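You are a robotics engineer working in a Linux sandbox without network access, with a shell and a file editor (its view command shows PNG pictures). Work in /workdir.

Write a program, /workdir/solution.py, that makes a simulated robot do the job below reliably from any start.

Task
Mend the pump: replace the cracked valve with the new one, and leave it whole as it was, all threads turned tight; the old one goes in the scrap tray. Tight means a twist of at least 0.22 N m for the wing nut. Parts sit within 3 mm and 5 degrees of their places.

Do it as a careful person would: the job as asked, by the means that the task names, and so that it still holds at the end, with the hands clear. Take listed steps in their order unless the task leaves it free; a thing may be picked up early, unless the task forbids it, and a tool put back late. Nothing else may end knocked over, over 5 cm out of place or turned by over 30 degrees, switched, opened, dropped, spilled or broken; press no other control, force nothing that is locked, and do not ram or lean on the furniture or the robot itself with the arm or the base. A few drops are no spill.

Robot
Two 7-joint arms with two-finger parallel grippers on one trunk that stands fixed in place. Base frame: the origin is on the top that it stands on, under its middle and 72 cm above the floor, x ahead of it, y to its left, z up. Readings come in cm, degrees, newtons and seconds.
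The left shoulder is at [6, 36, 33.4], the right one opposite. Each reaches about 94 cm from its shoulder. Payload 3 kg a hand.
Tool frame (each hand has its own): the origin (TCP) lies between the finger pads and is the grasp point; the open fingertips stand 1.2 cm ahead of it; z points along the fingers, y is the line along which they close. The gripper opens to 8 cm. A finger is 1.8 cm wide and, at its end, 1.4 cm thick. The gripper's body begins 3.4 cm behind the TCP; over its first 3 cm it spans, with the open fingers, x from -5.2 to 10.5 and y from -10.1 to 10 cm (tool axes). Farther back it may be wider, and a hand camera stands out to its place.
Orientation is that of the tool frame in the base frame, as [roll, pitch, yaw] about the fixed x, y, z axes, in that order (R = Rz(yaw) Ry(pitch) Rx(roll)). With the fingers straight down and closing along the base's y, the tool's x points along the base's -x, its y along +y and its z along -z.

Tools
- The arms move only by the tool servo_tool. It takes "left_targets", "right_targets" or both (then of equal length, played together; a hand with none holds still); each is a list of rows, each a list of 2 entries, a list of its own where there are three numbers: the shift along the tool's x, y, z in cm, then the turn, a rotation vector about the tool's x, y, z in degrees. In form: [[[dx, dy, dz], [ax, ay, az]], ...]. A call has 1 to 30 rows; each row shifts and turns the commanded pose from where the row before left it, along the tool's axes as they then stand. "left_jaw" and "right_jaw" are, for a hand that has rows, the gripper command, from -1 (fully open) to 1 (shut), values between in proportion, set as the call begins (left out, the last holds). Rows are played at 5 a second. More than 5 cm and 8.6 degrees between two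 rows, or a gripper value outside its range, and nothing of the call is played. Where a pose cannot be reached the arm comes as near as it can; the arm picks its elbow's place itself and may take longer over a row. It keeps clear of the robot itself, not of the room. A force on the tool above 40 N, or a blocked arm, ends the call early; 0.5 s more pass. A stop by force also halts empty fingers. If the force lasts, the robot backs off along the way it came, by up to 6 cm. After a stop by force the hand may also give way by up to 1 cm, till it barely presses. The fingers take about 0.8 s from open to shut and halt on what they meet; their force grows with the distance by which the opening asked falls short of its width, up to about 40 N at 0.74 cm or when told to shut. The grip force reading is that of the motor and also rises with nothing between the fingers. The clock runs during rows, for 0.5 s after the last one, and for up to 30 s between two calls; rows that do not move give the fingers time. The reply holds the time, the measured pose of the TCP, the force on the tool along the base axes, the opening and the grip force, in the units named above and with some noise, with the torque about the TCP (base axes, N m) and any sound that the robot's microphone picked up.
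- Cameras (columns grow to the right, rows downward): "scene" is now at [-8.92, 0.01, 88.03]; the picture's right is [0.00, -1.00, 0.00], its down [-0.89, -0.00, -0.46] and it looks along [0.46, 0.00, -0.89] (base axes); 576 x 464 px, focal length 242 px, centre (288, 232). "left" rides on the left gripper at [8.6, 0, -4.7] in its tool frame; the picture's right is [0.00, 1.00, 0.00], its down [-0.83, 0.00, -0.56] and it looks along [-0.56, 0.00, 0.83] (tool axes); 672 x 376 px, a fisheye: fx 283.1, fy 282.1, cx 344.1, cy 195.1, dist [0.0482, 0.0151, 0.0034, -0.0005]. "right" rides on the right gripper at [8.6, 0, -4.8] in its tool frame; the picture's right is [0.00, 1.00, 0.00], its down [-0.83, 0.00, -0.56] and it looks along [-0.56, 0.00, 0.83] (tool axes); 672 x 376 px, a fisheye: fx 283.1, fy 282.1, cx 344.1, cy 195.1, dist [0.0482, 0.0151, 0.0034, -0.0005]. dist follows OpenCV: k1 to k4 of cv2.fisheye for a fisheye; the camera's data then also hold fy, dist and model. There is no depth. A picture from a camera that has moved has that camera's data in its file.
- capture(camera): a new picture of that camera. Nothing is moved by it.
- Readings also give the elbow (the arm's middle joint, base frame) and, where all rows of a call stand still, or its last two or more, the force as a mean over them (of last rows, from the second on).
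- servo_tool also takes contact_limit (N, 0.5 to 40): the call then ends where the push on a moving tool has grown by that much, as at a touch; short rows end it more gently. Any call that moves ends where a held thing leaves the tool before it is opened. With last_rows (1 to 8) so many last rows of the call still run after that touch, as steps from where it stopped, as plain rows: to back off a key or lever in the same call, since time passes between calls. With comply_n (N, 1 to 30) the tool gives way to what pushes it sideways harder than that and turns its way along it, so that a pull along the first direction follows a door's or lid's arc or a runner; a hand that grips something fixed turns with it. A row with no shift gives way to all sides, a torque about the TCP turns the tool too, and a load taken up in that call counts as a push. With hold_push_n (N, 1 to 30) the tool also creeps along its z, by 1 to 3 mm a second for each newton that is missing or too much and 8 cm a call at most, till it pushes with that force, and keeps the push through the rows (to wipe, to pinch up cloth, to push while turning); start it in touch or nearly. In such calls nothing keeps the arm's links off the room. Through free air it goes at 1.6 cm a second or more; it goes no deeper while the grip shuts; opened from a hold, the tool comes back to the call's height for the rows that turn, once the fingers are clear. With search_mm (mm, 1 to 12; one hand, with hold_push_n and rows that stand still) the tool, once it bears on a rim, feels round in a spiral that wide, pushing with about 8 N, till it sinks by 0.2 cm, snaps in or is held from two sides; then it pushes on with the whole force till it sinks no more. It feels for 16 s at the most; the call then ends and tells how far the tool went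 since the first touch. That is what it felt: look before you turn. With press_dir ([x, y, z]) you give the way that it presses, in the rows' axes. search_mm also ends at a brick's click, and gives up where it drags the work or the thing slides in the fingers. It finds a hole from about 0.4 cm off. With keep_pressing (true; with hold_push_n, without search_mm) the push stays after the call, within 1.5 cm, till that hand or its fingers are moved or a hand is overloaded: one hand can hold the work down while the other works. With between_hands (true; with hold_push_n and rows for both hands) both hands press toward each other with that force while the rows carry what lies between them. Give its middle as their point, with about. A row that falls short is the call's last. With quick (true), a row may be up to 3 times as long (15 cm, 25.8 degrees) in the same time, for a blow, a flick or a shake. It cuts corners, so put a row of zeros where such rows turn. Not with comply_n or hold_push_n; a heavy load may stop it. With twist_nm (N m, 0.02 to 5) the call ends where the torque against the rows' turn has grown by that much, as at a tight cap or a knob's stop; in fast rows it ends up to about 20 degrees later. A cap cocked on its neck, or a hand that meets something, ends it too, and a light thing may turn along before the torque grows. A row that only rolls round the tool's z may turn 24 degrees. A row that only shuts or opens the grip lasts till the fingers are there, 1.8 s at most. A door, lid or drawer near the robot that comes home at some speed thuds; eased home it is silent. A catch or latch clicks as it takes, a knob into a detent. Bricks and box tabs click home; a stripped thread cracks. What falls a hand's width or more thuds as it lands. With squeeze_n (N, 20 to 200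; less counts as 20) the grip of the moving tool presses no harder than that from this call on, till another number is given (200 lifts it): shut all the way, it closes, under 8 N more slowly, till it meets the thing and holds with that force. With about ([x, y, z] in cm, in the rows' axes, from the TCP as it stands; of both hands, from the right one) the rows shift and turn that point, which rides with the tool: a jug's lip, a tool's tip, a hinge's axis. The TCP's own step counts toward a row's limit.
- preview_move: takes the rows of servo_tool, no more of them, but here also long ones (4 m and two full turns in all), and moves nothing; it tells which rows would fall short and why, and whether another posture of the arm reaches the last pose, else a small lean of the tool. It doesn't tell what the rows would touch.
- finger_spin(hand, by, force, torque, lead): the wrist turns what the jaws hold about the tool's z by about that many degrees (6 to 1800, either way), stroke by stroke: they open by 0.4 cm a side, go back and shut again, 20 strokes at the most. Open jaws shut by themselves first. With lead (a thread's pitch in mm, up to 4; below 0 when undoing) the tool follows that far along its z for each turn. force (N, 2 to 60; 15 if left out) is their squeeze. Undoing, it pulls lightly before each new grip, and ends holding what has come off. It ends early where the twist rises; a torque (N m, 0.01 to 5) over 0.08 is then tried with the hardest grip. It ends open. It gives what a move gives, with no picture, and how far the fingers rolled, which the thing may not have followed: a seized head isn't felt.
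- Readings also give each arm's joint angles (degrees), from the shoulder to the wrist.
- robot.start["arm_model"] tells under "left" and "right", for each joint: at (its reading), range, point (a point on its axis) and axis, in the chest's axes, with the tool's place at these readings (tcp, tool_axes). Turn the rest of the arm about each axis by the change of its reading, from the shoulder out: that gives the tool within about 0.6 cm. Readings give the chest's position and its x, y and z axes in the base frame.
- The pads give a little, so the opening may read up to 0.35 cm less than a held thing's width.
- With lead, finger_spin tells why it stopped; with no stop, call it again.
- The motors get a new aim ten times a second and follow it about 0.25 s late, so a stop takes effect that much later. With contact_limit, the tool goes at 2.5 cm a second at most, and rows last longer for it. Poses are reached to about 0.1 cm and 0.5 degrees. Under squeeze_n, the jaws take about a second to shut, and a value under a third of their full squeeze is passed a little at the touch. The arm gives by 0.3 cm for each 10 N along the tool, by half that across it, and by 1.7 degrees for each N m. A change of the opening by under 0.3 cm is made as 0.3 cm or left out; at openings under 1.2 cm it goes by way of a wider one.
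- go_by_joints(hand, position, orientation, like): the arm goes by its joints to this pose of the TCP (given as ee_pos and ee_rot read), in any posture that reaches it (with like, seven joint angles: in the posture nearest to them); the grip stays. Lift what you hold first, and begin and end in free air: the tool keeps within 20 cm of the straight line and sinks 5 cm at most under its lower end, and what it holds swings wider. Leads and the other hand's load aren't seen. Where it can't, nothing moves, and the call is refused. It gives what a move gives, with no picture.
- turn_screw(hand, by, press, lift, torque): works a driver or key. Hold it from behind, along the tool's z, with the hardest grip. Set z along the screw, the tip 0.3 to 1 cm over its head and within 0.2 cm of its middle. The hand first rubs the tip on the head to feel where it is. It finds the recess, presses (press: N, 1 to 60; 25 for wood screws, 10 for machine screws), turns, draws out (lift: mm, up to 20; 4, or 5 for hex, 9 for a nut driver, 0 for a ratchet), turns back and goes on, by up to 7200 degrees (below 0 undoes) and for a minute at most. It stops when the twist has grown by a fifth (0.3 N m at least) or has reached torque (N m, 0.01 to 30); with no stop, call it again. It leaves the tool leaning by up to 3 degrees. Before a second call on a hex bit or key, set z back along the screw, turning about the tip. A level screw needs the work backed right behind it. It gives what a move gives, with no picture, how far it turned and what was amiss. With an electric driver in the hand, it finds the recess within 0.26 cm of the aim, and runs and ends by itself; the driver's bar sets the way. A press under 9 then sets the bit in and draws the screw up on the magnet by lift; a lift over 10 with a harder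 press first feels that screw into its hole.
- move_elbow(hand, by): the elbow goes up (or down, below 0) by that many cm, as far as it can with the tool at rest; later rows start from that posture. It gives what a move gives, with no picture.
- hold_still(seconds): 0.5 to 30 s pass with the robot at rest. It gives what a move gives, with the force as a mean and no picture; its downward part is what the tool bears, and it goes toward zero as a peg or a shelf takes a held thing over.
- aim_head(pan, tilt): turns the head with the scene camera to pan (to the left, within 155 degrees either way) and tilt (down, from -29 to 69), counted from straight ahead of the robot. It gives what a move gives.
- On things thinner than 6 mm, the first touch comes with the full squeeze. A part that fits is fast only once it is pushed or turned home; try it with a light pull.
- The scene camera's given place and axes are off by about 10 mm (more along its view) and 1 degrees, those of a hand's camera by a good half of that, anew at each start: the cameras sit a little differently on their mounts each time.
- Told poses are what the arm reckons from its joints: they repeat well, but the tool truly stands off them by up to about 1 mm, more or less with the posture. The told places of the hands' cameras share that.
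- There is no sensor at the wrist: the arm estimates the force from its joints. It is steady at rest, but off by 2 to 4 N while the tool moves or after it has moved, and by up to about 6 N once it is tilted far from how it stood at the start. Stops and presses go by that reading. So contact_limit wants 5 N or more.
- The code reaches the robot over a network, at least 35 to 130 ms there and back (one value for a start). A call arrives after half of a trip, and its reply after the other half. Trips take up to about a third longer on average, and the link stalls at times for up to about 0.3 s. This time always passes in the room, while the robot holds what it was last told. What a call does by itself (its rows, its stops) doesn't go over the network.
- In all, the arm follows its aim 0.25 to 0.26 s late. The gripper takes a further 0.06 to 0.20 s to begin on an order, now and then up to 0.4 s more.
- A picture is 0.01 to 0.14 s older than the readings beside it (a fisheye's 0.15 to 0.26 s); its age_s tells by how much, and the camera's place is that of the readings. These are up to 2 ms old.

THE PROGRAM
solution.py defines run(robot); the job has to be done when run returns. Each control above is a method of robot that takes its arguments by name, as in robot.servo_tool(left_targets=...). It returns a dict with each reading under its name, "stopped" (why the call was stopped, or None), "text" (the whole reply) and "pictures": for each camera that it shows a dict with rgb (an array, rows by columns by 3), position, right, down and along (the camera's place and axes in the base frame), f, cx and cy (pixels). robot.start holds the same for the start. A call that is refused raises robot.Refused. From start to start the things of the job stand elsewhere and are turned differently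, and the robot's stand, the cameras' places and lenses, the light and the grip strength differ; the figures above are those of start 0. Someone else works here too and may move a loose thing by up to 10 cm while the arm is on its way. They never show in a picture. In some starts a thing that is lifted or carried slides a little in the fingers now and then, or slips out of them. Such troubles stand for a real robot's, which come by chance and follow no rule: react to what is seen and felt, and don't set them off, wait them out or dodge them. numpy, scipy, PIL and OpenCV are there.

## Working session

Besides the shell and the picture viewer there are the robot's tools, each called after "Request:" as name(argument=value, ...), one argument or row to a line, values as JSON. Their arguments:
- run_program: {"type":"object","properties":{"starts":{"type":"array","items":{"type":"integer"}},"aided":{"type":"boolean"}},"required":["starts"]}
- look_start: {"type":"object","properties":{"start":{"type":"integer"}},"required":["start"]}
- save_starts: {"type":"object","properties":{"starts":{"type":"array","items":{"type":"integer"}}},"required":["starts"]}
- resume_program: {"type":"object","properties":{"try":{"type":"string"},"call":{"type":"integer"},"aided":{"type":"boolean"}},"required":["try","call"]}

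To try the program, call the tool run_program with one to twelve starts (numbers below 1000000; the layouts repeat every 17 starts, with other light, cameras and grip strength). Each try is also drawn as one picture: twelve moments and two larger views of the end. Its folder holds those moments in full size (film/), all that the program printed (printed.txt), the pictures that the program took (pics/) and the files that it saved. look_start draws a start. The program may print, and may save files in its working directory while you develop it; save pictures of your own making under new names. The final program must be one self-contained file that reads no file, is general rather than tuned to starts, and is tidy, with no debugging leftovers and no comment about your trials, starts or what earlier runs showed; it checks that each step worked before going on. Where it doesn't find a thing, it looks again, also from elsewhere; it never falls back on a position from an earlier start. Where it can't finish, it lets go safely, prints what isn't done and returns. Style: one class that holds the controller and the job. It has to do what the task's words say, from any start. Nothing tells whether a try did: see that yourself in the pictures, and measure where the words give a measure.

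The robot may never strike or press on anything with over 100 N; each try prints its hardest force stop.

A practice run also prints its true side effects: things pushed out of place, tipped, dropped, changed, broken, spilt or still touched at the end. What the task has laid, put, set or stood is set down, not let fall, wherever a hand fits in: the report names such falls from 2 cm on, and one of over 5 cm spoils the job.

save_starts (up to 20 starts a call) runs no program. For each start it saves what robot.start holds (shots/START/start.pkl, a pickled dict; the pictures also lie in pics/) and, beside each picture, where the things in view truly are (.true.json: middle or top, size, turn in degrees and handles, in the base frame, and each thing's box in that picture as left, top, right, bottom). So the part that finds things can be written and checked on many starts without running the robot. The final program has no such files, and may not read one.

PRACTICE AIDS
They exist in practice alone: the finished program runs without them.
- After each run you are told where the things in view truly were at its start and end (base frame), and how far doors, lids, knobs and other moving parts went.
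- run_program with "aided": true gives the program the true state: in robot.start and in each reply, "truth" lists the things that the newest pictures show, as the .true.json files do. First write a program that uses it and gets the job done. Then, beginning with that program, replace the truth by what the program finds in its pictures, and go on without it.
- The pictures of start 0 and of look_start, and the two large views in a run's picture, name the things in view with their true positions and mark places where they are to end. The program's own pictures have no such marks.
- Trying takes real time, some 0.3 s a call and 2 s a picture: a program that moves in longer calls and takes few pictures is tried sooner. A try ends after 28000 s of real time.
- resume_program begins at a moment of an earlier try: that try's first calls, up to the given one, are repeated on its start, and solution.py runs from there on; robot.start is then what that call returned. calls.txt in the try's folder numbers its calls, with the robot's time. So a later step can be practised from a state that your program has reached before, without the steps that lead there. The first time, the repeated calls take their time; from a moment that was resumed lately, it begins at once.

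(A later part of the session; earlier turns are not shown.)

```bash
cd /workdir; cat src/d_job.py
```

```text
# -------------------------------------------------------------------------------------------- job

# seat: its pose in the pump; entry, clear: how far above that it first touches, and is free to travel;
# height, yaws, pitches: where and how the hand takes it; opening, width: of the jaws before and on it;
# aside: where the arm would like to put it meanwhile
Part = namedtuple('Part', 'seat entry clear height yaws pitches opening width aside')
VALVE = Part(pose(z=5.0), 0.85, 17.0, 2.35, range(0, 360, 6), (0,), 3.8, 2.5, (36, -10))
NUT = Part(None, 0.75, 4.0, 1.5, (0, 15, 165, 180, 195, 345), (0, -10, -20), 3.2, 1.6, (34, 0))
PARTS = {
    'plunger': Part(pose(z=9.9), 10.0, 12.5, 14.9, (0, 180), (0, -12, 12), 4.5, 1.75, (38, -42)),
    'near nut': NUT._replace(seat=pose(-ROD_X, 0, 19.6)),
    'far nut': NUT._replace(seat=pose(ROD_X, 0, 19.6)),
    'barrel': Part(pose(z=5.4), 2.35, 17.0, 12.9, (42, 138, 222, 318), (0,), 8.0, 6.1, (40, -20)),
    'old valve': VALVE,
    'new valve': VALVE,
}
NUTS = ('near nut', 'far nut')
TALL = ('plunger', 'barrel', 'foot', 'leaflet')
MODELS.update({name: MODELS['nut'] for name in NUTS})
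TIGHT_Z, TRAY_FLOOR = 18.9, 0.4
ON_TABLE, IN_HAND = (1, 1, 0.01, 0.1, 0.1, 5), (0.08, 0.08, 0.3, 2, 2, 2)
LEAST_SCORE, LEAST_SHARE, LEAST_ROOM = 0.2, 0.45, -0.3
FEET = ((6, -36), (-2, -36), (6, 36), (-2, 36))
TRIES = 5


class PumpMender:
    """Moves the robot, keeps track of where things are, and does the job step by step."""

    def __init__(self, robot):
        self.robot = robot
        self.state = dict(robot.start)
        self.limits = np.array(robot.start['arm_model']['right']['range'])
        self.mounts = {'scene': np.eye(4), 'right': np.eye(4)}  # how each camera sits off its told place
        self.table_tints = {}
        self.skins = {name: np.concatenate([skin(part.corners, 0.7) for part in model])
                      for name, model in MODELS.items()}
        self.skins['tray'] = self.skins['tray'][(np.abs(self.skins['tray'][:, :2]) > (5.5, 4.5)).any(1)]
        self.places = {}  # the pose of each thing that is not in the hand
        self.fitted = ['foot', 'old valve', 'barrel', *NUTS, 'plunger']
        self.pump_grips = {}  # the grip with which each part came out of the pump
        self.held = None
        self.grip = None  # the tool's pose in the frame of what it holds
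        self.bare = None  # spots on the table with nothing near them
        self.loosened = set()
        self.nut_yaws = {}  # how each nut was turned when it came off its rod
        self.safe_z = 0.0  # the height from which the hand last came down

    # ------------------------------------------------------------------------------------- moving

    @property
    def tool(self):
        frame = pose(*self.state['right_ee_pos'])
        frame[:3, :3] = Rotation.from_euler('xyz', self.state['right_ee_rot'], degrees=True).as_matrix()
        return frame

    @property
    def joints(self):
        return np.array(self.state['right_joint angles'], float)

    @property
    def width(self):
        return self.state['right_grip_width']

    def call(self, control, **arguments):
        reply = getattr(self.robot, control)(**arguments)
        self.state.update(reply)
        return reply.get('stopped')

    def rows(self, poses):
        return [twist(inv(before) @ after).reshape(2, 3).tolist() for before, after in zip([self.tool, *poses], poses)]

    def play(self, poses, **options):
        """Takes the tool through the poses; gives the reason if it was stopped."""
        rows, stopped = self.rows(poses), None
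        while rows and not stopped:
            stopped = self.call('servo_tool', right_targets=rows[:30], **options)
            rows = rows[30:]
        if self.held and self.width < 0.2:
            lost, self.held = self.held, None
            self.places[lost] = pose(*self.tool[:2, 3])
            raise RuntimeError(f'the {lost} slipped out of the fingers')
        return stopped

    def move(self, target, step=4.0, **options):
        """A straight move that has to arrive."""
        self.travel(straight(self.tool, target, step), **options)

    def travel(self, poses, **options):
        stopped = self.play(poses, **options)
        distance, angle = apart(self.tool, poses[-1])
        if stopped or distance > 1.0 or angle > 4.0:
            raise RuntimeError(f'the hand did not get where it should ({stopped or "out of reach"})')

    def settle(self, target, within=0.15):
        """Comes to a pose in free air, till the fingertips or the foot of their load are so near their place."""
        foot = inv(self.grip) if self.held else np.eye(4)
        for _ in range(8):
            miss = (self.tool @ foot - target @ foot)[:3, 3]
            if np.linalg.norm(miss * (1, 1, 0.3)) < within and apart(self.tool, target)[1] < 4 * within + 0.4:
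                return
            self.move(target, 2.0)

    def set_jaws(self, opening):
        if abs(opening - self.width) > 0.2:
            self.play([self.tool], right_jaw=1 - opening / 4)

    def go_by_joints(self, hand, frame, joints):
        angles = Rotation.from_matrix(frame[:3, :3]).as_euler('xyz', degrees=True)
        if self.call('go_by_joints', hand=hand, position=frame[:3, 3].tolist(), orientation=angles.tolist(),
                     like=[float(angle) for angle in joints]):
            raise RuntimeError(f'the {hand} arm was stopped')

    def raise_elbow(self):
        """Brings the elbow back over the line from shoulder to wrist, bit by bit, with the tool at rest."""
        tool = self.tool[None]
        goal = follow(np.array([rough_posture(self.tool)]), tool, self.limits, 25)[0][0]
        goal[6] = self.joints[6] + wrap(goal[6] - self.joints[6])
        for steps_left in range(round(np.abs(goal - self.joints).max() / 15), 0, -1):
            joints, there = follow(self.joints[None] + (goal - self.joints) / steps_left, tool, self.limits, 8)
            if not there[0] or self.room(joints, self.width, ())[0] < 0.5:
                return
            self.go_by_joints('right', tool[0], joints[0])

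    def park_left_arm(self):
        """Raises the left arm and turns its slim side to the pump."""
        toward = bearing(self.places['foot'][:3, 3] + (0, ROD_X, 0) - MIRROR[:3, :3] @ SHOULDER)
        joints = (-toward - 10, -35, 0, 55, 0, 60, 0)
        self.go_by_joints('left', MIRROR @ link_frames(joints)[8] @ MIRROR, joints)

    # ----------------------------------------------------------------------------------- planning

    def surface(self, without=()):
        return cKDTree(np.concatenate([apply(frame, self.skins[name]) for name, frame in self.places.items()
                                       if name not in without] + [np.full((1, 3), 1e3)]))

    def room(self, joints, opening, touching):
        """The room that each posture has to spare; the fingers and their load may touch the things so named."""
        def to_points(tree, centres, radii):
            return (tree.query(centres, distance_upper_bound=11)[0] - radii).min(-1)

        def to_balls(mine, centres, radii):
            own = balls[:, mine]
            squares = ((own ** 2).sum(-1)[..., None] + (centres ** 2).sum(-1)[..., None, :]
                       - 2 * own @ np.swapaxes(centres, -1, -2))
            return (np.sqrt(squares.clip(0)) - BALL_RADIUS[mine, None] - radii).min((1, 2))

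        frames = link_frames(joints)
        balls = ball_centres(frames)
        outer, inner = BALL_LINK >= 3, BALL_LINK <= 2
        tips = np.array([(0, side * (opening / 2 + y), z) for side in (-1, 1) for y, z in ((0.7, 0.3), (1.3, -1.7))])
        load = apply(inv(self.grip), self.skins[self.held][::12]) if self.held else tips
        left = ball_centres(MIRROR @ link_frames(self.state['left_joint angles']))
        return np.min([to_points(self.surface(), balls[:, outer], BALL_RADIUS[outer] + 0.4),
                       to_points(self.surface(touching), apply(frames[:, 8], tips), 1.1),
                       to_points(self.surface(touching), apply(frames[:, 8], load), 0.8),
                       to_points(MAST_SURFACE, balls[:, outer], BALL_RADIUS[outer] - 0.3),
                       (balls[:, outer, 2] - BALL_RADIUS[outer]).min(1),
                       to_balls(outer, left, BALL_RADIUS + 1.8),
                       to_balls(BALL_LINK >= 5, balls[:, inner], BALL_RADIUS[inner] + 1.8)], 0).clip(max=4)

    def rehearse(self, joints, routes, opening, touching=(), first_rounds=4):
        """The room at each pose of each route, from these postures on; below 0 where it is out of reach."""
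        postures, reached = [], []
        for index in range(max(map(len, routes))):
            targets = np.array([route[min(index, len(route) - 1)] for route in routes])
            joints, there = follow(joints, targets, self.limits, 4 if index else first_rounds)
            postures.append(joints)
            reached.append(there)
        postures, reached = np.stack(postures, 1), np.stack(reached, 1)
        rooms = np.full(reached.shape, -9.0)
        whole = np.flatnonzero(reached.all(1))
        for some in np.array_split(whole, whole.size * reached.shape[1] // 400 + 1) if whole.size else ():
            rooms[some] = self.room(postures[some].reshape(-1, 7), opening, touching).reshape(len(some), -1)
        return rooms

    def in_reach(self, poses):
        """Asks the robot whether it can play these poses."""
        some = poses[::-(len(poses) // 30 + 1)][::-1]
        return 'fall short' not in self.robot.preview_move(right_targets=self.rows(some))['text']

    def way_to(self, target):
        """The roomiest short way to a pose, or None."""
        turn = wrap(heading(target) - heading(self.tool))
        ends = self.tool[2, 3], target[2, 3]
        ways = [swing_over(self.tool, target, turn, height, bulge)
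                for turn in (turn, turn - np.copysign(360, turn)) if abs(turn) < 330
                for height in (min(ends), *np.arange(max(ends), 52, 7)) for bulge in (0, 12)]
        rooms = self.rehearse(np.tile(self.joints, (len(ways), 1)), ways, self.width)
        costs = [((4 - room[:len(way)]) ** 2).sum() + len(way) for room, way in zip(rooms, ways)]
        least = min(0.0, self.room(self.joints[None], self.width, ())[0])
        clear = [ways[index] for index in np.argsort(costs) if rooms[index].min() >= least]
        return next((way for way in clear[:4] if self.in_reach(way)), None)

    def reach(self, routes, costs, opening, touching=()):
        """Takes the hand to the first pose of the best route that is clear all along, and gives its index."""
        def room_from_here(route):
            return self.rehearse(self.joints[None], [route], opening, touching).min()

        rooms = self.rehearse(np.array([rough_posture(route[0]) for route in routes]), routes, opening, touching, 25).min(1)
        for index in np.argsort(np.array(costs) - rooms.clip(max=2.5) - 30 * rooms.clip(max=0.3))[:12]:
            way = rooms[index] >= LEAST_ROOM and self.way_to(routes[index][0])
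            if not way:
                continue
            self.travel(way, **({} if self.held else {'right_jaw': 1 - opening / 4}))
            if abs(self.joints[2]) > 25 or room_from_here(routes[index]) < min(rooms[index], 1.2) - 0.2:
                self.raise_elbow()
            if room_from_here(routes[index]) >= LEAST_ROOM and self.in_reach(routes[index]):
                self.safe_z = self.tool[2, 3]
                return index
        raise RuntimeError('the arm has no clear way there')

    @staticmethod
    def descent(goal, height):
        return [up(goal, rest) for rest in np.linspace(height, 0, int(height / 4) + 2)]

    def rise(self, height):
        """Straight up out of a tight place."""
        self.move(up(self.tool, height), 2.0)

    # ------------------------------------------------------------------------------------- seeing

    def look(self, camera='right'):
        """A new picture, with what of the robot may be in it."""
        if camera == 'right':
            self.call('hold_still', seconds=0.5)
        self.call('capture', camera=camera)
        lens = self.state['pictures'][camera]
        told = pose(*lens['position'])
        told[:3, :3] = Rotation.from_matrix(np.transpose([lens['right'], lens['down'], lens['along']])).as_matrix()
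        last = 5 if camera == 'right' else 8
        robot = [*MAST, *(apply(self.tool @ pose(rz=side) @ pose(y=self.width / 2), part.corners)
                          for side in (0, 180) for part in MODELS['finger'])]
        for frames in (link_frames(self.joints), MIRROR @ link_frames(self.state['left_joint angles'])):
            robot += [centre + radius * BALL_CORNERS
                      for centre, radius, link in zip(ball_centres(frames), BALL_RADIUS, BALL_LINK) if 0 < link <= last]
        image = cv2.GaussianBlur(lens['rgb'].astype(np.float32), (0, 0), 0.6)
        view = self.screened(View(lens, told @ self.mounts[camera], image, None, robot, None))
        if camera not in self.table_tints:
            cells, seen = in_sight(view, lattice((20, 28, 0), 1) + (22, -10, 0))
            self.table_tints[camera] = np.median(tints(image[cells][seen]), 0)
        return view._replace(colours=colour_chances(image, self.table_tints[camera], 25 if camera == 'right' else 7))

    def screened(self, view, without=(), before=None):
        """The view with the robot and the known things marked as hiding what is behind them:
        all but those named, and only what is nearer than the pose before, if that is given."""
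        things = dict(self.places, **({self.held: self.tool @ inv(self.grip)} if self.held else {}))
        clouds = view.robot + [apply(frame, part.corners) for name, frame in things.items() if name not in without
                               for part in MODELS[name]]
        eye = view.camera[:3, 3]
        limit = np.inf if before is None else np.linalg.norm(before[:3, 3] - eye)
        near = [cloud for cloud in clouds if np.linalg.norm(cloud.mean(0) - eye) < limit]
        return view._replace(hidden=shadow_mask(view.lens, view.camera, near))

    def pump_model(self):
        return [part for name in self.fitted if name in TALL
                for part in placed(MODELS[name], PARTS[name].seat if name in PARTS else np.eye(4))]

    def place_pump(self, frame):
        """Notes where the pump is, and with it the parts that are in it."""
        change = frame @ inv(self.places['foot']) if 'foot' in self.places else None
        for name in self.fitted:
            seat = PARTS[name].seat if name in PARTS else np.eye(4)
            self.places[name] = frame @ seat if change is None else change @ self.places[name]

    def sight_pump(self, view):
        """Corrects the pump's place for the posture that the arm has now."""
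        foot = self.places['foot']
        frame, _, share = fit(self.pump_model(), foot, [self.screened(view, self.fitted, foot)],
                              (0.05, 0.05, 0.001, 0.01, 0.01, 0.1), reaches=(4, 3, 2, 2))
< truncated lines 272-395 >
...(25, 40, 0), 1) + (35, -15, 0)
        cells, seen = in_sight(self.screened(view), spots)
        bare = seen & (cv2.blur(view.colours['table'], (5, 5))[cells] > 0.2)
        self.bare = spots[cKDTree(spots[~bare]).query(spots)[0] > 6]

    # ----------------------------------------------------------------------------------- handling

    @staticmethod
    def grips(name, pitches=None, rolls=(0,)):
        """The poses of the tool in a part's frame from which it can be taken, and what each one's lean costs."""
        part = PARTS[name]
        ways = [(yaw, pitch, roll) for yaw in part.yaws for pitch in pitches or part.pitches for roll in rolls]
        return [hand_at((0, 0, part.height), *way) for way in ways], [0.06 * np.hypot(*way[1:]) for way in ways]

    def take(self, name, goal):
        """Comes down on a part, shuts the fingers on it and makes sure that they hold it."""
        part = PARTS[name]
        self.settle(up(goal, self.tool[2, 3] - goal[2, 3]))
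        self.move(up(goal, min(3.0, self.tool[2, 3] - goal[2, 3])), 2.0)
        self.move(goal, 1.0, contact_limit=12)
        self.play([self.tool], right_jaw=1)
        if abs(self.width - part.width) > 0.5:
            self.set_jaws(part.opening)
            raise RuntimeError(f'the fingers missed the {name}')
        self.held, self.grip = name, inv(self.places.pop(name)) @ self.tool

    def let_go(self, rise):
        """Opens the fingers and draws the hand back up."""
        name, self.held = self.held, None
        self.places[name] = self.tool @ inv(self.grip)
        self.set_jaws(PARTS[name].opening)
        self.rise(rise)

    def pick(self, name, grips, costs):
        """Takes a part off the table, wherever it is by now; gives the index of the grip."""
        part, height = PARTS[name], 6.0
        for _ in range(TRIES):
            place = self.places[name]
            index = self.reach([self.descent(place @ grip, height) for grip in grips], costs, part.opening, [name])
            view = self.look()
            seen = self.sight(name, view, 1.5)
            if seen is None:
                seen = self.sight(name, view, 13)
            if seen is None:
                self.find(name)
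                continue
            self.places[name] = seen
            distance, angle = apart(place, seen)
            if distance < 1.0 and angle < 10:
                self.take(name, seen @ grips[index])
                self.rise(3.0)
                return index
        raise RuntimeError(f'the {name} is never where it was seen')

    def set_down(self, targets, costs, touching=()):
        """Sets the held part down at the best of these poses."""
        name, height = self.held, 4.0
        target = targets[self.reach([self.descent(target @ self.grip, height) for target in targets], costs, self.width, touching)]
        self.sight_load(self.look())
        self.move(up(target @ self.grip, 0.8), 1.5)
        self.play(straight(self.tool, target @ self.grip, 0.25), contact_limit=6)
        self.let_go(6.0)

    def put_aside(self):
        """Stands the held part on bare table, away from the rest."""
        name, spots = self.held, self.bare
        costs = 0.1 * np.linalg.norm(spots[:, :2] - PARTS[name].aside, axis=1)
        costs += 2 * ((31 if name in TALL else 36) - np.linalg.norm(spots - SHOULDER, axis=1)).clip(0)
        for other, place in self.places.items():
            wanted = 22 if name in TALL or other in TALL else 12 if other == 'tray' else 8
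            costs = costs + (wanted - np.linalg.norm(spots[:, :2] - place[:2, 3], axis=1)).clip(0)
        yaw = bearing((self.tool @ inv(self.grip))[:3, 0])
        ways = [(index, turn) for index in np.argsort(costs)[:200:10] for turn in (0, -30, 30, -60)]
        self.set_down([pose(*spots[index], rz=yaw + turn) for index, turn in ways],
                      [costs[index] + 0.01 * abs(turn) for index, turn in ways])
        seen = self.sight(name, self.look(), 1.5)
        if seen is None:
            raise RuntimeError(f'the {name} does not stand where it was put')
        self.places[name] = seen

    def scrap(self):
        """Lays the held valve in the tray, leaning the hand where the arm is cramped."""
        for _ in range(TRIES):
            tray = self.places['tray']
            ways = [(x, y, yaw, pitch) for x, y in ((0, 0), (2, 1), (2, -1), (-2, 1), (-2, -1))
                    for yaw in range(0, 360, 15) for pitch in (0, 15, 30, 40, -15, -30)]
            unturn = pose(0, 0, 0, *-twist(self.grip)[3:])
            targets = [hand_at(apply(tray, (x, y, TRAY_FLOOR + 2.5 * np.sin(np.radians(abs(pitch))))), yaw, pitch) @ unturn
                       for x, y, yaw, pitch in ways]
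            costs = [0.06 * abs(pitch) + 0.2 * np.hypot(x, y) for x, y, _, pitch in ways]
            index = self.reach([self.descent(target @ self.grip, 8.0) for target in targets], costs, PARTS[self.held].opening)
            view = self.look()
            seen = self.sight('tray', view, 2.5)
            if seen is None:
                seen = self.sight('tray', view, 13)
            if seen is None:
                self.find('tray')
                continue
            self.places['tray'] = seen
            distance, angle = apart(tray, seen)
            if distance < 0.7 and angle < 10:
                self.set_down([targets[index]], [0])
                return
        raise RuntimeError('the tray is never where it was seen')

    def pull_out(self, name):
        """Takes a part by its grip and draws it straight up out of the pump."""
        part, place = PARTS[name], self.places[name]
        grips, costs = self.grips(name)
        index = self.reach([self.descent(place @ grip, part.clear) for grip in grips], costs, part.opening, self.fitted)
        view = self.look()
        self.sight_pump(view)
        self.pump_grips[name] = grips[index]
        self.take(name, self.places[name] @ grips[index])
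        self.fitted.remove(name)
        top = up(self.tool, part.clear)
        if self.play(straight(self.tool, up(self.tool, part.entry + 0.3), 0.4), contact_limit=8 if name in NUTS else 25):
            self.fitted.append(name)
            self.let_go(4.0)
            raise RuntimeError(f'the {name} does not come out')
        self.move(top, 2.0)

    def insert(self):
        """Lowers the held part into its seat in the pump."""
        name = self.held
        part = PARTS[name]
        yaws = part.yaws if 'valve' in name else (0,)
        seats = [part.seat @ pose(rz=yaw) for yaw in yaws]
        if name in NUTS:
            seats = [part.seat @ pose(rz=self.nut_yaws[name] + turn) for turn in (0, -15, 15)]
        seat = seats[self.reach([self.descent(self.places['foot'] @ seat @ self.grip, part.clear) for seat in seats],
                                np.zeros(len(seats)), part.opening, self.fitted)]

        def goal(height=0.0):
            return up(self.places['foot'] @ seat @ self.grip, height)

        view = self.look()
        self.sight_load(view)
        self.sight_pump(view)
        for attempt in range(TRIES):
            self.settle(goal(self.tool[2, 3] - goal()[2, 3]))
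            self.move(goal(part.entry + 1.0), 2.0)
            view = self.look()
            self.sight_load(view)
            self.sight_pump(view)
            self.settle(goal(part.entry + 0.5), 0.05)
            self.play(straight(self.tool, goal(-0.1), 0.3 if part.entry < 5 else 0.5), contact_limit=8)
            if self.tool[2, 3] - goal()[2, 3] < 0.2:
                break
            self.move(up(self.tool, goal(part.entry + 1.0)[2, 3] - self.tool[2, 3]), 1.0)
        else:
            raise RuntimeError(f'the {name} does not go into its place')
        self.let_go(part.clear if 'valve' in name else 5.0)
        view = self.look()
        self.sight_pump(view)
        seen = self.sight_fitted(name, view)
        if seen is None or abs(seen[2, 3] - part.seat[2, 3]) > 0.25:
            raise RuntimeError(f'the {name} does not sit in its place')
        self.places[name] = seen
        self.fitted.append(name)

    # --------------------------------------------------------------------------------------- nuts

    def go_to_nut(self, name):
        """Brings the shut fingers over a nut. Gives the hand's pose that would put their tips on its axis,
        level with the wings, and the nut's pose."""
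        axis = (self.places['foot'] @ PARTS[name].seat)[:3, 3]
        rods = bearing(self.places['foot'][:3, 0])
        ways = [(yaw, pitch) for yaw in range(0, 360, 5) for pitch in (0, -10, -20)]
        hands = [hand_at((*axis[:2], 21.0), rods + yaw, pitch)
                 @ pose(z=(0.7 - 0.9 * abs(np.sin(np.radians(pitch)))) / np.cos(np.radians(pitch)) - 1.2) for yaw, pitch in ways]
        routes = [[up(hand, 4), *self.orbit(hand, np.arange(0.125, 1, 0.25))] for hand in hands]
        costs = [0.08 * abs(pitch) + (wrap(yaw, 90) / 20) ** 2 for yaw, pitch in ways]
        hand = hands[self.reach(routes, costs, 3.2, self.fitted)]
        view = self.look()
        self.sight_pump(view)
        nut = self.sight_fitted(name, view)
        if nut is None:
            raise RuntimeError(f'cannot see the {name}')
        self.places[name] = nut
        self.set_jaws(0)
        return pose(*(self.places['foot'] @ PARTS[name].seat)[:2, 3] - axis[:2]) @ hand, nut

    @staticmethod
    def orbit(hand, turns):
        """The hand's poses as the shut fingertips circle a nut's hub; turn 0 lies toward the hand's yaw."""
        angles = np.linspace(0, 2 * np.pi, 361)
        rim = np.c_[np.cos(angles), np.sin(angles)]
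        path = np.sign(rim.round(6)) * (0.9, 1.4) + 1.25 * rim
        run = np.r_[0, np.cumsum(np.linalg.norm(np.diff(path, axis=0), axis=1))]
        points = np.transpose([np.interp(np.mod(turns, 1), run / run[-1], side) for side in (*path.T, 0 * run)])
        return [pose(*shift) @ hand for shift in apply(pose(rz=heading(hand)), points)]

    def dip(self, hand, nut):
        """Lowers the fingertips between the wings; gives that point of their orbit."""
        start = wrap(bearing(nut[:3, 0]) + 90 - heading(hand), 180) / 360
        spot = self.orbit(hand, [start])[0]
        self.settle(up(spot, self.tool[2, 3] - spot[2, 3]))
        self.move(spot, 1.0, contact_limit=10)
        return start

    def crank(self, hand, start, end, rows_per_turn, **options):
        turns = np.linspace(start, end, int(abs(end - start) * rows_per_turn) + 2)[1:]
        return self.play(self.orbit(hand, turns), **options)

    def unscrew(self, name):
        for _ in range(TRIES):
            hand, nut = self.go_to_nut(name)
            if nut[2, 3] > PARTS[name].seat[2, 3] - 0.15 and name in self.loosened:
                return
            start = self.dip(hand, nut)
            end = round(start + (PARTS[name].seat[2, 3] - nut[2, 3]) / 0.125 + 0.9)
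            if self.crank(hand, start, start + 0.35, 40) or self.crank(hand, start + 0.35, end - 0.12, 15):
                self.rise(4.0)
                continue
            self.loosened.add(name)
            self.rise(4.0)
        raise RuntimeError(f'the {name} does not come loose')

    def tighten(self, name):
        hand, nut = self.go_to_nut(name)
        start = self.dip(hand, nut)
        self.call('hold_still', seconds=0.5)
        free = np.r_[self.state['right_contact_force'], self.state['right_ft_torque']]
        if not self.crank(hand, start, start - 8, 20, contact_limit=10):
            raise RuntimeError(f'the {name} turns without getting tight')
        turns = np.linspace(0, 1, 400)
        at = turns[np.argmin([np.linalg.norm((spot - self.tool)[:2, 3]) for spot in self.orbit(hand, turns)])]
        for _ in range(12):
            push = np.r_[self.state['right_contact_force'], self.state['right_ft_torque']] - free
            torque = push[5] + np.cross((self.tool - nut)[:3, 3], push[:3])[2] / 100
            self.note('push', push, torque, twist(self.tool))
            if np.linalg.norm(push[:2]) > 28:
                break
            before, after = self.orbit(hand, [at, at - 0.012])
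            at -= 0.012
            self.play([after @ inv(before) @ self.tool] * 3)
        self.play(straight(self.tool, pose(*unit(push[:3] * (1, 1, 0)) * 1.3) @ self.tool, 0.5))
        self.rise(4.0)
        self.set_jaws(3.2)
        hand, nut = self.go_to_nut(name)
        if abs(nut[2, 3] - TIGHT_Z) > 0.15:
            raise RuntimeError(f'the {name} is not down on the yoke')

    # -------------------------------------------------------------------------------------- steps

    def remove(self, name):
        if name in self.fitted:
            if name in NUTS:
                self.unscrew(name)
                self.nut_yaws[name] = bearing((inv(self.places['foot']) @ self.places[name])[:3, 0])
            self.pull_out(name)
        elif not self.held:
            self.pick(name, *self.grips(name))
        if name == 'old valve':
            self.scrap()
        else:
            self.put_aside()

    def fetch_valve(self, name):
        """Takes a valve from straight above; one that lies too near the robot for that is moved first."""
        upright = self.grips(name)
        leaning = self.grips(name, (-30, -20, -10, 10, 20, 30, 40, 50), (0, -10, 10))
        if self.pick(name, upright[0] + leaning[0], upright[1] + [3 + cost for cost in leaning[1]]) >= len(upright[0]):
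            self.put_aside()
            self.pick(name, *upright)

    def install(self, name):
        if name not in self.fitted:
            if not self.held and name == 'new valve':
                self.fetch_valve(name)
            elif not self.held:
                self.pick(name, [self.pump_grips[name]], [0])
            self.insert()
        if name in NUTS:
            self.tighten(name)

    def withdraw(self):
        self.rise(8.0)

    def note(self, *what):
        pass

    def steps(self):
        return [('find the things', self.survey),
                *((f'take out the {name}', partial(self.remove, name)) for name in ('plunger', *NUTS, 'barrel', 'old valve')),
                *((f'put in the {name}', partial(self.install, name)) for name in ('new valve', 'barrel', *NUTS, 'plunger')),
                ('clear the hand', self.withdraw)]

    def attempt(self, what, step):
        for _ in range(TRIES):
            try:
                step()
                return True
            except (RuntimeError, self.robot.Refused) as trouble:
                print(f'Trying to {what}: {trouble}')
                self.play(straight(self.tool, up(self.tool, max(self.safe_z - self.tool[2, 3], 0)), 2.0))
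                self.raise_elbow()
        return False

    def run(self):
        steps = self.steps()
        while steps and self.attempt(*steps[0]):
            steps.pop(0)
        print('Not done: ' + ', '.join(what for what, _ in steps) if steps else 'The pump is mended.')


def run(robot):
    PumpMender(robot).run()
```

```bash
cd /workdir; cat src/z_dev.py; ls dev
```

```text
# ======================================================================== development harness
import os, pickle, sys, time, json, traceback, inspect
np.set_printoptions(precision=2, suppress=True, linewidth=220)
LOG = None
def log(*a):
    print(*a, file=LOG, flush=True)
def f6(T):
    return '-' if T is None else str(twist(T).round(2))
class Proxy:
    def __init__(s, robot): s.r = robot; s.n = 0; s.start = robot.start; s.Refused = robot.Refused
    def __getattr__(s, name):
        def f(**k):
            s.n += 1
            try: out = getattr(s.r, name)(**k)
            except s.Refused as e:
                log(f'#{s.n} {name} REFUSED {e}'); raise
            who = [fr.function for fr in inspect.stack(0)[1:9] if fr.function not in ('call', 'play', 'travel', 'f', 'attempt', 'run', '<genexpr>')][:3]
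            extra = ' | '.join(l for l in out.get('text', '').split('\n') if l and not l.startswith(('left_', 'right_', 't:', 'chest', 'head pan', 'right joints allow')))
            opts = {a: (round(b, 2) if isinstance(b, float) else b) for a, b in k.items() if a not in ('right_targets', 'position', 'orientation', 'like')}
            if name == 'servo_tool' or name in ('move_elbow', 'go_by_joints', 'finger_spin'):
                log(f"#{s.n} {out['t']:.1f} {'<'.join(who)} {name if name != 'servo_tool' else len(k.get('right_targets', []))} {opts or ''} p{out['right_ee_pos']} r{out['right_ee_rot']} F{out['right_contact_force']} w{out['right_grip_width']} g{out['right_finger_force']} q{np.round(out['right_joint angles']).astype(int)} {'STOP ' + str(out['stopped']) if out['stopped'] else ''} {extra[:260]}")
            elif name == 'preview_move':
                if 'every row' not in extra: log(f'#{s.n} preview {extra[:200]}')
            elif extra and name != 'capture': log(f'#{s.n} {name} {extra[:200]}')
            return out
        return f
_locate, _fit = locate, fit
def mname(model):
    return next((k for k, v in MODELS.items() if v is model), 'pump')
def locate(model, guesses, spans, *a):
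    t = time.process_time(); out = _locate(model, guesses, spans, *a)
    log(f'      locate {mname(model)} span {spans} -> {f6(out[0])} score {out[1]:.2f} share {out[2]:.2f} cpu {time.process_time() - t:.1f}')
    if DEV.views: DEV.views[-1]['fits'].append((mname(model), list(DEV.fitted), out))
    return out
KEEP = ('mounts', 'table_tints', 'places', 'fitted', 'pump_grips', 'held', 'grip', 'bare', 'loosened', 'nut_yaws', 'safe_z')
class Dev(PumpMender):
    def __init__(s, robot):
        global LOG, DEV
        LOG = open('log.txt', 'w'); DEV = s
        super().__init__(Proxy(robot)); s.views = []; s.skip = None
        if robot.start['t'] > 0.5:
            snap = pickle.load(open(open('/workdir/dev/resume.txt').read().strip(), 'rb'))
            if 'state' in snap: snap = dict(snap['state'], n=snap['n'], what=None)
            s.robot.n, s.skip = snap.pop('n'), snap.pop('what'); s.__dict__.update(snap)
    def snapshot(s, what):
        state = {k: v for k, v in s.__dict__.items() if k not in ('robot', 'state', 'skins', 'limits', 'views', 'skip')}
        pickle.dump(dict(state, n=s.robot.n, what=what), open(f'snap_{s.robot.n}.pkl', 'wb'))
    def steps(s):
        steps = super().steps()
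        if s.skip: steps = steps[[w for w, _ in steps].index(s.skip):]
        def wrapped(what, step):
            def go():
                log(f'=== {what} (snap_{s.robot.n}) t={s.state["t"]} cpu={time.process_time():.0f}'); s.snapshot(what)
                try: step()
                except Exception as e:
                    log('!!! ', repr(e), [f'{f.name}:{f.lineno}' for f in traceback.extract_tb(e.__traceback__)][1:]); raise
                finally: s.flush()
            return go
        return [(w, wrapped(w, f)) for w, f in steps]
    def flush(s):
        for v in s.views: pickle.dump(v, open(f'view_{v["n"]}.pkl', 'wb'))
        s.views = []
    def look(s, camera='right'):
        s.flush(); v = super().look(camera); truth = s.state.get('truth') or []
        s.views.append(dict(n=s.robot.n, lens=dict(v.lens), camera=v.camera, robot=v.robot, tool=s.tool, width=s.width, truth=truth, fits=[], name=camera, state=pickle.loads(pickle.dumps({k: getattr(s, k) for k in KEEP})), q=s.joints, ql=s.state['left_joint angles']))
        log(f'   view_{s.robot.n} {camera} ' + ' '.join(f"{t['name'].split()[-1] if 'valve' not in t['name'] else t['name'][:3]}{t.get('centre', t.get('top'))}/{t['yaw']:.0f}/{t.get('tilt', 0):.0f}".replace(' ', '') for t in truth if t['name'] != 'leaflet'))
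        return v
    def sight_pump(s, view):
        before = s.places['foot']; super().sight_pump(view); log('      pump', f6(s.places['foot']), 'same' if before is s.places['foot'] else '')
    def sight_load(s, view):
        before = s.grip; log('      load expected at', f6(s.tool @ inv(before))); super().sight_load(view); log('      load moved in hand by', f6(before @ inv(s.grip)))
    def calibrate(s):
        super().calibrate(); log('      calibrated', f6(s.places['foot']), 'mount', f6(s.mounts['right']))
    def reach(s, routes, costs, opening, touching=()):
        t = time.process_time(); i = super().reach(routes, costs, opening, touching); g = routes[i][-1]
        r = s.rehearse(s.joints[None], [routes[i]], opening, touching).min()
        log(f'      reach {g[:3, 3]} yaw {heading(g) % 360:.0f} lean {twist(inv(hand_at((0, 0, 0), heading(g))) @ g)[3:5]} room {r:.1f} of {len(routes)} cpu {time.process_time() - t:.1f}')
        return i
    def note(s, *what): log('      note', *what)
def run(robot):
    global TRIES
    d = Dev(robot)
    try: d.run()
    finally:
        d.flush(); import resource; log('END', d.state['t'], 'cpu', time.process_time(), 'MB', resource.getrusage(0).ru_maxrss // 1024)
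base.py
bundle.py
d_job_v1.py
e1.py
e2.py
e3.py
e4.py
e5.py
e6.py
e7.py
e8.py
e9.py
exp1.py
exp2.py
f1.py
f2.py
f3.py
f4.py
geo.py
kin.py
lg.sh
lib.py
mock.py
off.py
plan.py
resume.txt
short.sh
show.py
t1.py
t2.py
t3.py
t_dims.py
t_load0.py
t_rest.py
t_slit.py
t_yaw.py
tq.py
view.py
vis.py
```

```bash
cd /workdir; sed -n 262,400p src/d_job.py
```

```text
        change = frame @ inv(self.places['foot']) if 'foot' in self.places else None
        for name in self.fitted:
            seat = PARTS[name].seat if name in PARTS else np.eye(4)
            self.places[name] = frame @ seat if change is None else change @ self.places[name]

    def sight_pump(self, view):
        """Corrects the pump's place for the posture that the arm has now."""
        foot = self.places['foot']
        frame, _, share = fit(self.pump_model(), foot, [self.screened(view, self.fitted, foot)],
                              (0.05, 0.05, 0.001, 0.01, 0.01, 0.1), reaches=(4, 3, 2, 2))
        if share > LEAST_SHARE:
            self.place_pump(frame)

    def sight_load(self, view):
        """Measures how the held part sits in the fingers."""
        guess, axis = self.tool @ inv(self.grip), self.tool[:3, 1]
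        view = self.screened(view, [self.held, *self.places], guess)
        guesses = [self.tool @ pose(ry=angle) @ inv(self.grip) for angle in (-12, -6, 0, 6, 12)]
        frame, _, share = locate(MODELS[self.held], guesses, (0, 0, 1.6), 0.2, 6 * axis, view, IN_HAND, 3)
        if share < LEAST_SHARE:
            raise RuntimeError(f'cannot see how the {self.held} sits in the fingers')
        self.grip = inv(frame) @ self.tool

    def sight_fitted(self, name, view):
        """The pose of a part in the pump, or None if it is not at its seat."""
        seat = self.places['foot'] @ PARTS[name].seat
        yaws, turn = (range(0, 180, 10), 10) if name in NUTS else ((0,), 0)
        frame, score, share = locate(MODELS[name], [seat @ pose(rz=yaw) for yaw in yaws], (0, 0, 0.9), 0.15, (0, 0, turn),
                                     self.screened(view, [name, *self.fitted], seat), (0.03, 0.03, 0.3, 0.3, 0.3, 3))
        return frame if score > LEAST_SCORE and share > LEAST_SHARE else None

    def sight(self, name, view, span=None):
        """The pose of a thing on the table, or None; with a span, only so far from where it was last."""
        yaws = {'barrel': range(0, 360, 12), 'leaflet': range(30, 151, 8)}.get(name, range(0, 180, 12))
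        yaws, turn = ((0,), 0) if 'valve' in name else (yaws, 12)
        step = {'leaflet': 1.5, 'near nut': 0.3, 'far nut': 0.3}.get(name, 0.5)
        known = self.places.get(name, np.eye(4))
        centre, spans = (known[:2, 3], (span, span, 0)) if span else ((28, 25 if name == 'leaflet' else -5), (33, 45, 0))
        guesses = [pose(*centre, rz=yaw) for yaw in yaws]
        view = self.screened(view, [name], known if span and span < 5 else None)
        frame, score, share = locate(MODELS[name], guesses, spans, step, (0, 0, turn), view, ON_TABLE, 6)
        around = apply(frame, self.skins[name][self.skins[name][:, 2] < 0.2]) * (1, 1, 0)
        cells, seen = in_sight(view, around + 3 * unit(around - frame[:3, 3]))
        on_table = (view.colours['table'][cells][seen] > 0.5).sum() > 0.4 * seen.sum()
        at_feet = min(np.linalg.norm(frame[:2, 3] - foot) for foot in FEET) < 9
        least_score, least_share = (0.38, 0.65) if name == 'tray' else (LEAST_SCORE, LEAST_SHARE)
        if at_feet or not on_table or score < least_score or share < least_share:
            return None
        half_turns = round((bearing(known[:3, 0]) - bearing(frame[:3, 0])) / 180) if name not in ('barrel', 'leaflet') else 0
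        return frame @ pose(rz=bearing(known[:3, 0]) if 'valve' in name else 180 * half_turns)

    def outlooks(self):
        """Views of the whole table: from the head, then from the hand at one place after another."""
        yield self.look('scene')
        for x, y, yaw in ((30, -12, 170), (28, 2, 120), (30, -12, 0), (30, -25, 260), (32, 10, 50)):
            self.reach([[hand_at((x, y, z), yaw + turn)] for z in (32, 38) for turn in (0, -20, 20)], range(6), self.width)
            yield self.look()
            yield self.look('scene')

    def find(self, name):
        """Looks for a thing all over the table, and notes where it is."""
        for view in self.outlooks():
            frame = self.sight(name, view)
            if frame is not None:
                self.places[name] = frame
                return
        raise RuntimeError(f'cannot find the {name}')

    # ---------------------------------------------------------------------------------- surveying

    def find_pump(self):
        """Finds the pump roughly with the head's camera; gives that view."""
        pan, tilt = self.state['head pan, tilt']
        for aim in (None, (0, 65), (30, 60), (-30, 60)):
            if aim:
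                self.call('aim_head', pan=aim[0], tilt=aim[1])
            view = self.look('scene')
            view = view._replace(hidden=shadow_mask(view.lens, view.camera, view.robot[len(MAST):]))
            frame, score, _ = locate(self.pump_model(), [pose(20, 0, rz=yaw) for yaw in range(0, 360, 10)],
                                     (26, 36, 0), 1.0, (0, 0, 10), view, ON_TABLE)
            if score > 0.3:
                self.place_pump(frame)
                return view
        raise RuntimeError('cannot find the pump')

    def calibrate(self):
        """Looks at the pump from several sides, and so learns its exact place and how the hand's camera sits."""
        model, views, sights = self.pump_model(), [], []
        for yaw in (70, 160, 115, 90, 180):
            above = self.places['foot'][:3, 3]
            self.reach([[hand_at(above + (0, 0, 34), yaw + turn) @ pose(x=back)]
                        for back in (4, 8, 12) for turn in (0, -15, 15)], 0.5 * np.arange(9), 8.0)
            view = self.screened(self.look(), self.fitted, self.places['foot'])
            guesses = [self.places['foot'] @ pose(rz=turn) for turn in (-8, -4, 0, 4, 8)]
            frame, score, share = locate(model, guesses, (6, 6, 2.4), 0.6, (0, 0, 4), view, (1, 1, 1, 1, 1, 2))
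            if score > 0.3 and share > 0.6:
                views.append(view)
                sights.append(frame)
                self.place_pump(pose(*frame[:2, 3], rz=bearing(frame[:3, 0])))
            if len(views) == 3:
                break
        else:
            raise RuntimeError('cannot see the pump well enough')

        def misfit(guess):
            corners, pump = block((-6, 6), (-3, 3), (2, 20)), pose(*guess[:2], rz=guess[2])
            return np.concatenate([guess[3:], *(6 * (apply(view.camera @ pose(*guess[3:]) @ inv(view.camera) @ frame, corners)
                                                    - apply(pump, corners)).ravel() for view, frame in zip(views, sights))])

        best = least_squares(misfit, np.r_[twist(self.places['foot'])[[0, 1, 5]], np.zeros(6)], loss='soft_l1').x
        views = [view._replace(camera=view.camera @ pose(*best[3:])) for view in views]
        frame, change, share = fit(model, pose(*best[:2], rz=best[2]), views, (1, 1, 0.001, 0.01, 0.01, 2), (0.5,) * 6)
        if share < 0.6:
            raise RuntimeError('the views of the pump do not agree')
        self.mounts['right'] = self.mounts['right'] @ pose(*best[3:]) @ pose(*change)
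        self.place_pump(frame)

    def survey(self):
        view = self.find_pump()
        rough = self.places['foot']
        self.park_left_arm()
        self.calibrate()
        exact = self.places['foot']
        seen, true = (unit(apply(inv(view.camera) @ frame, (0, 0, 12))) for frame in (rough, exact))
        turn = pose(0, 0, 0, *np.degrees(np.cross(seen, true)))
        self.mounts['scene'] = self.mounts['scene'] @ turn
        view = view._replace(camera=view.camera @ turn)
        for name in ('leaflet', 'new valve', 'tray'):
            frame = self.sight(name, view)
            if frame is None:
                self.find(name)
            else:
                self.places[name] = frame
        spots = lattice((25, 40, 0), 1) + (35, -15, 0)
        cells, seen = in_sight(self.screened(view), spots)
        bare = seen & (cv2.blur(view.colours['table'], (5, 5))[cells] > 0.2)
        self.bare = spots[cKDTree(spots[~bare]).query(spots)[0] > 6]

    # ----------------------------------------------------------------------------------- handling
```

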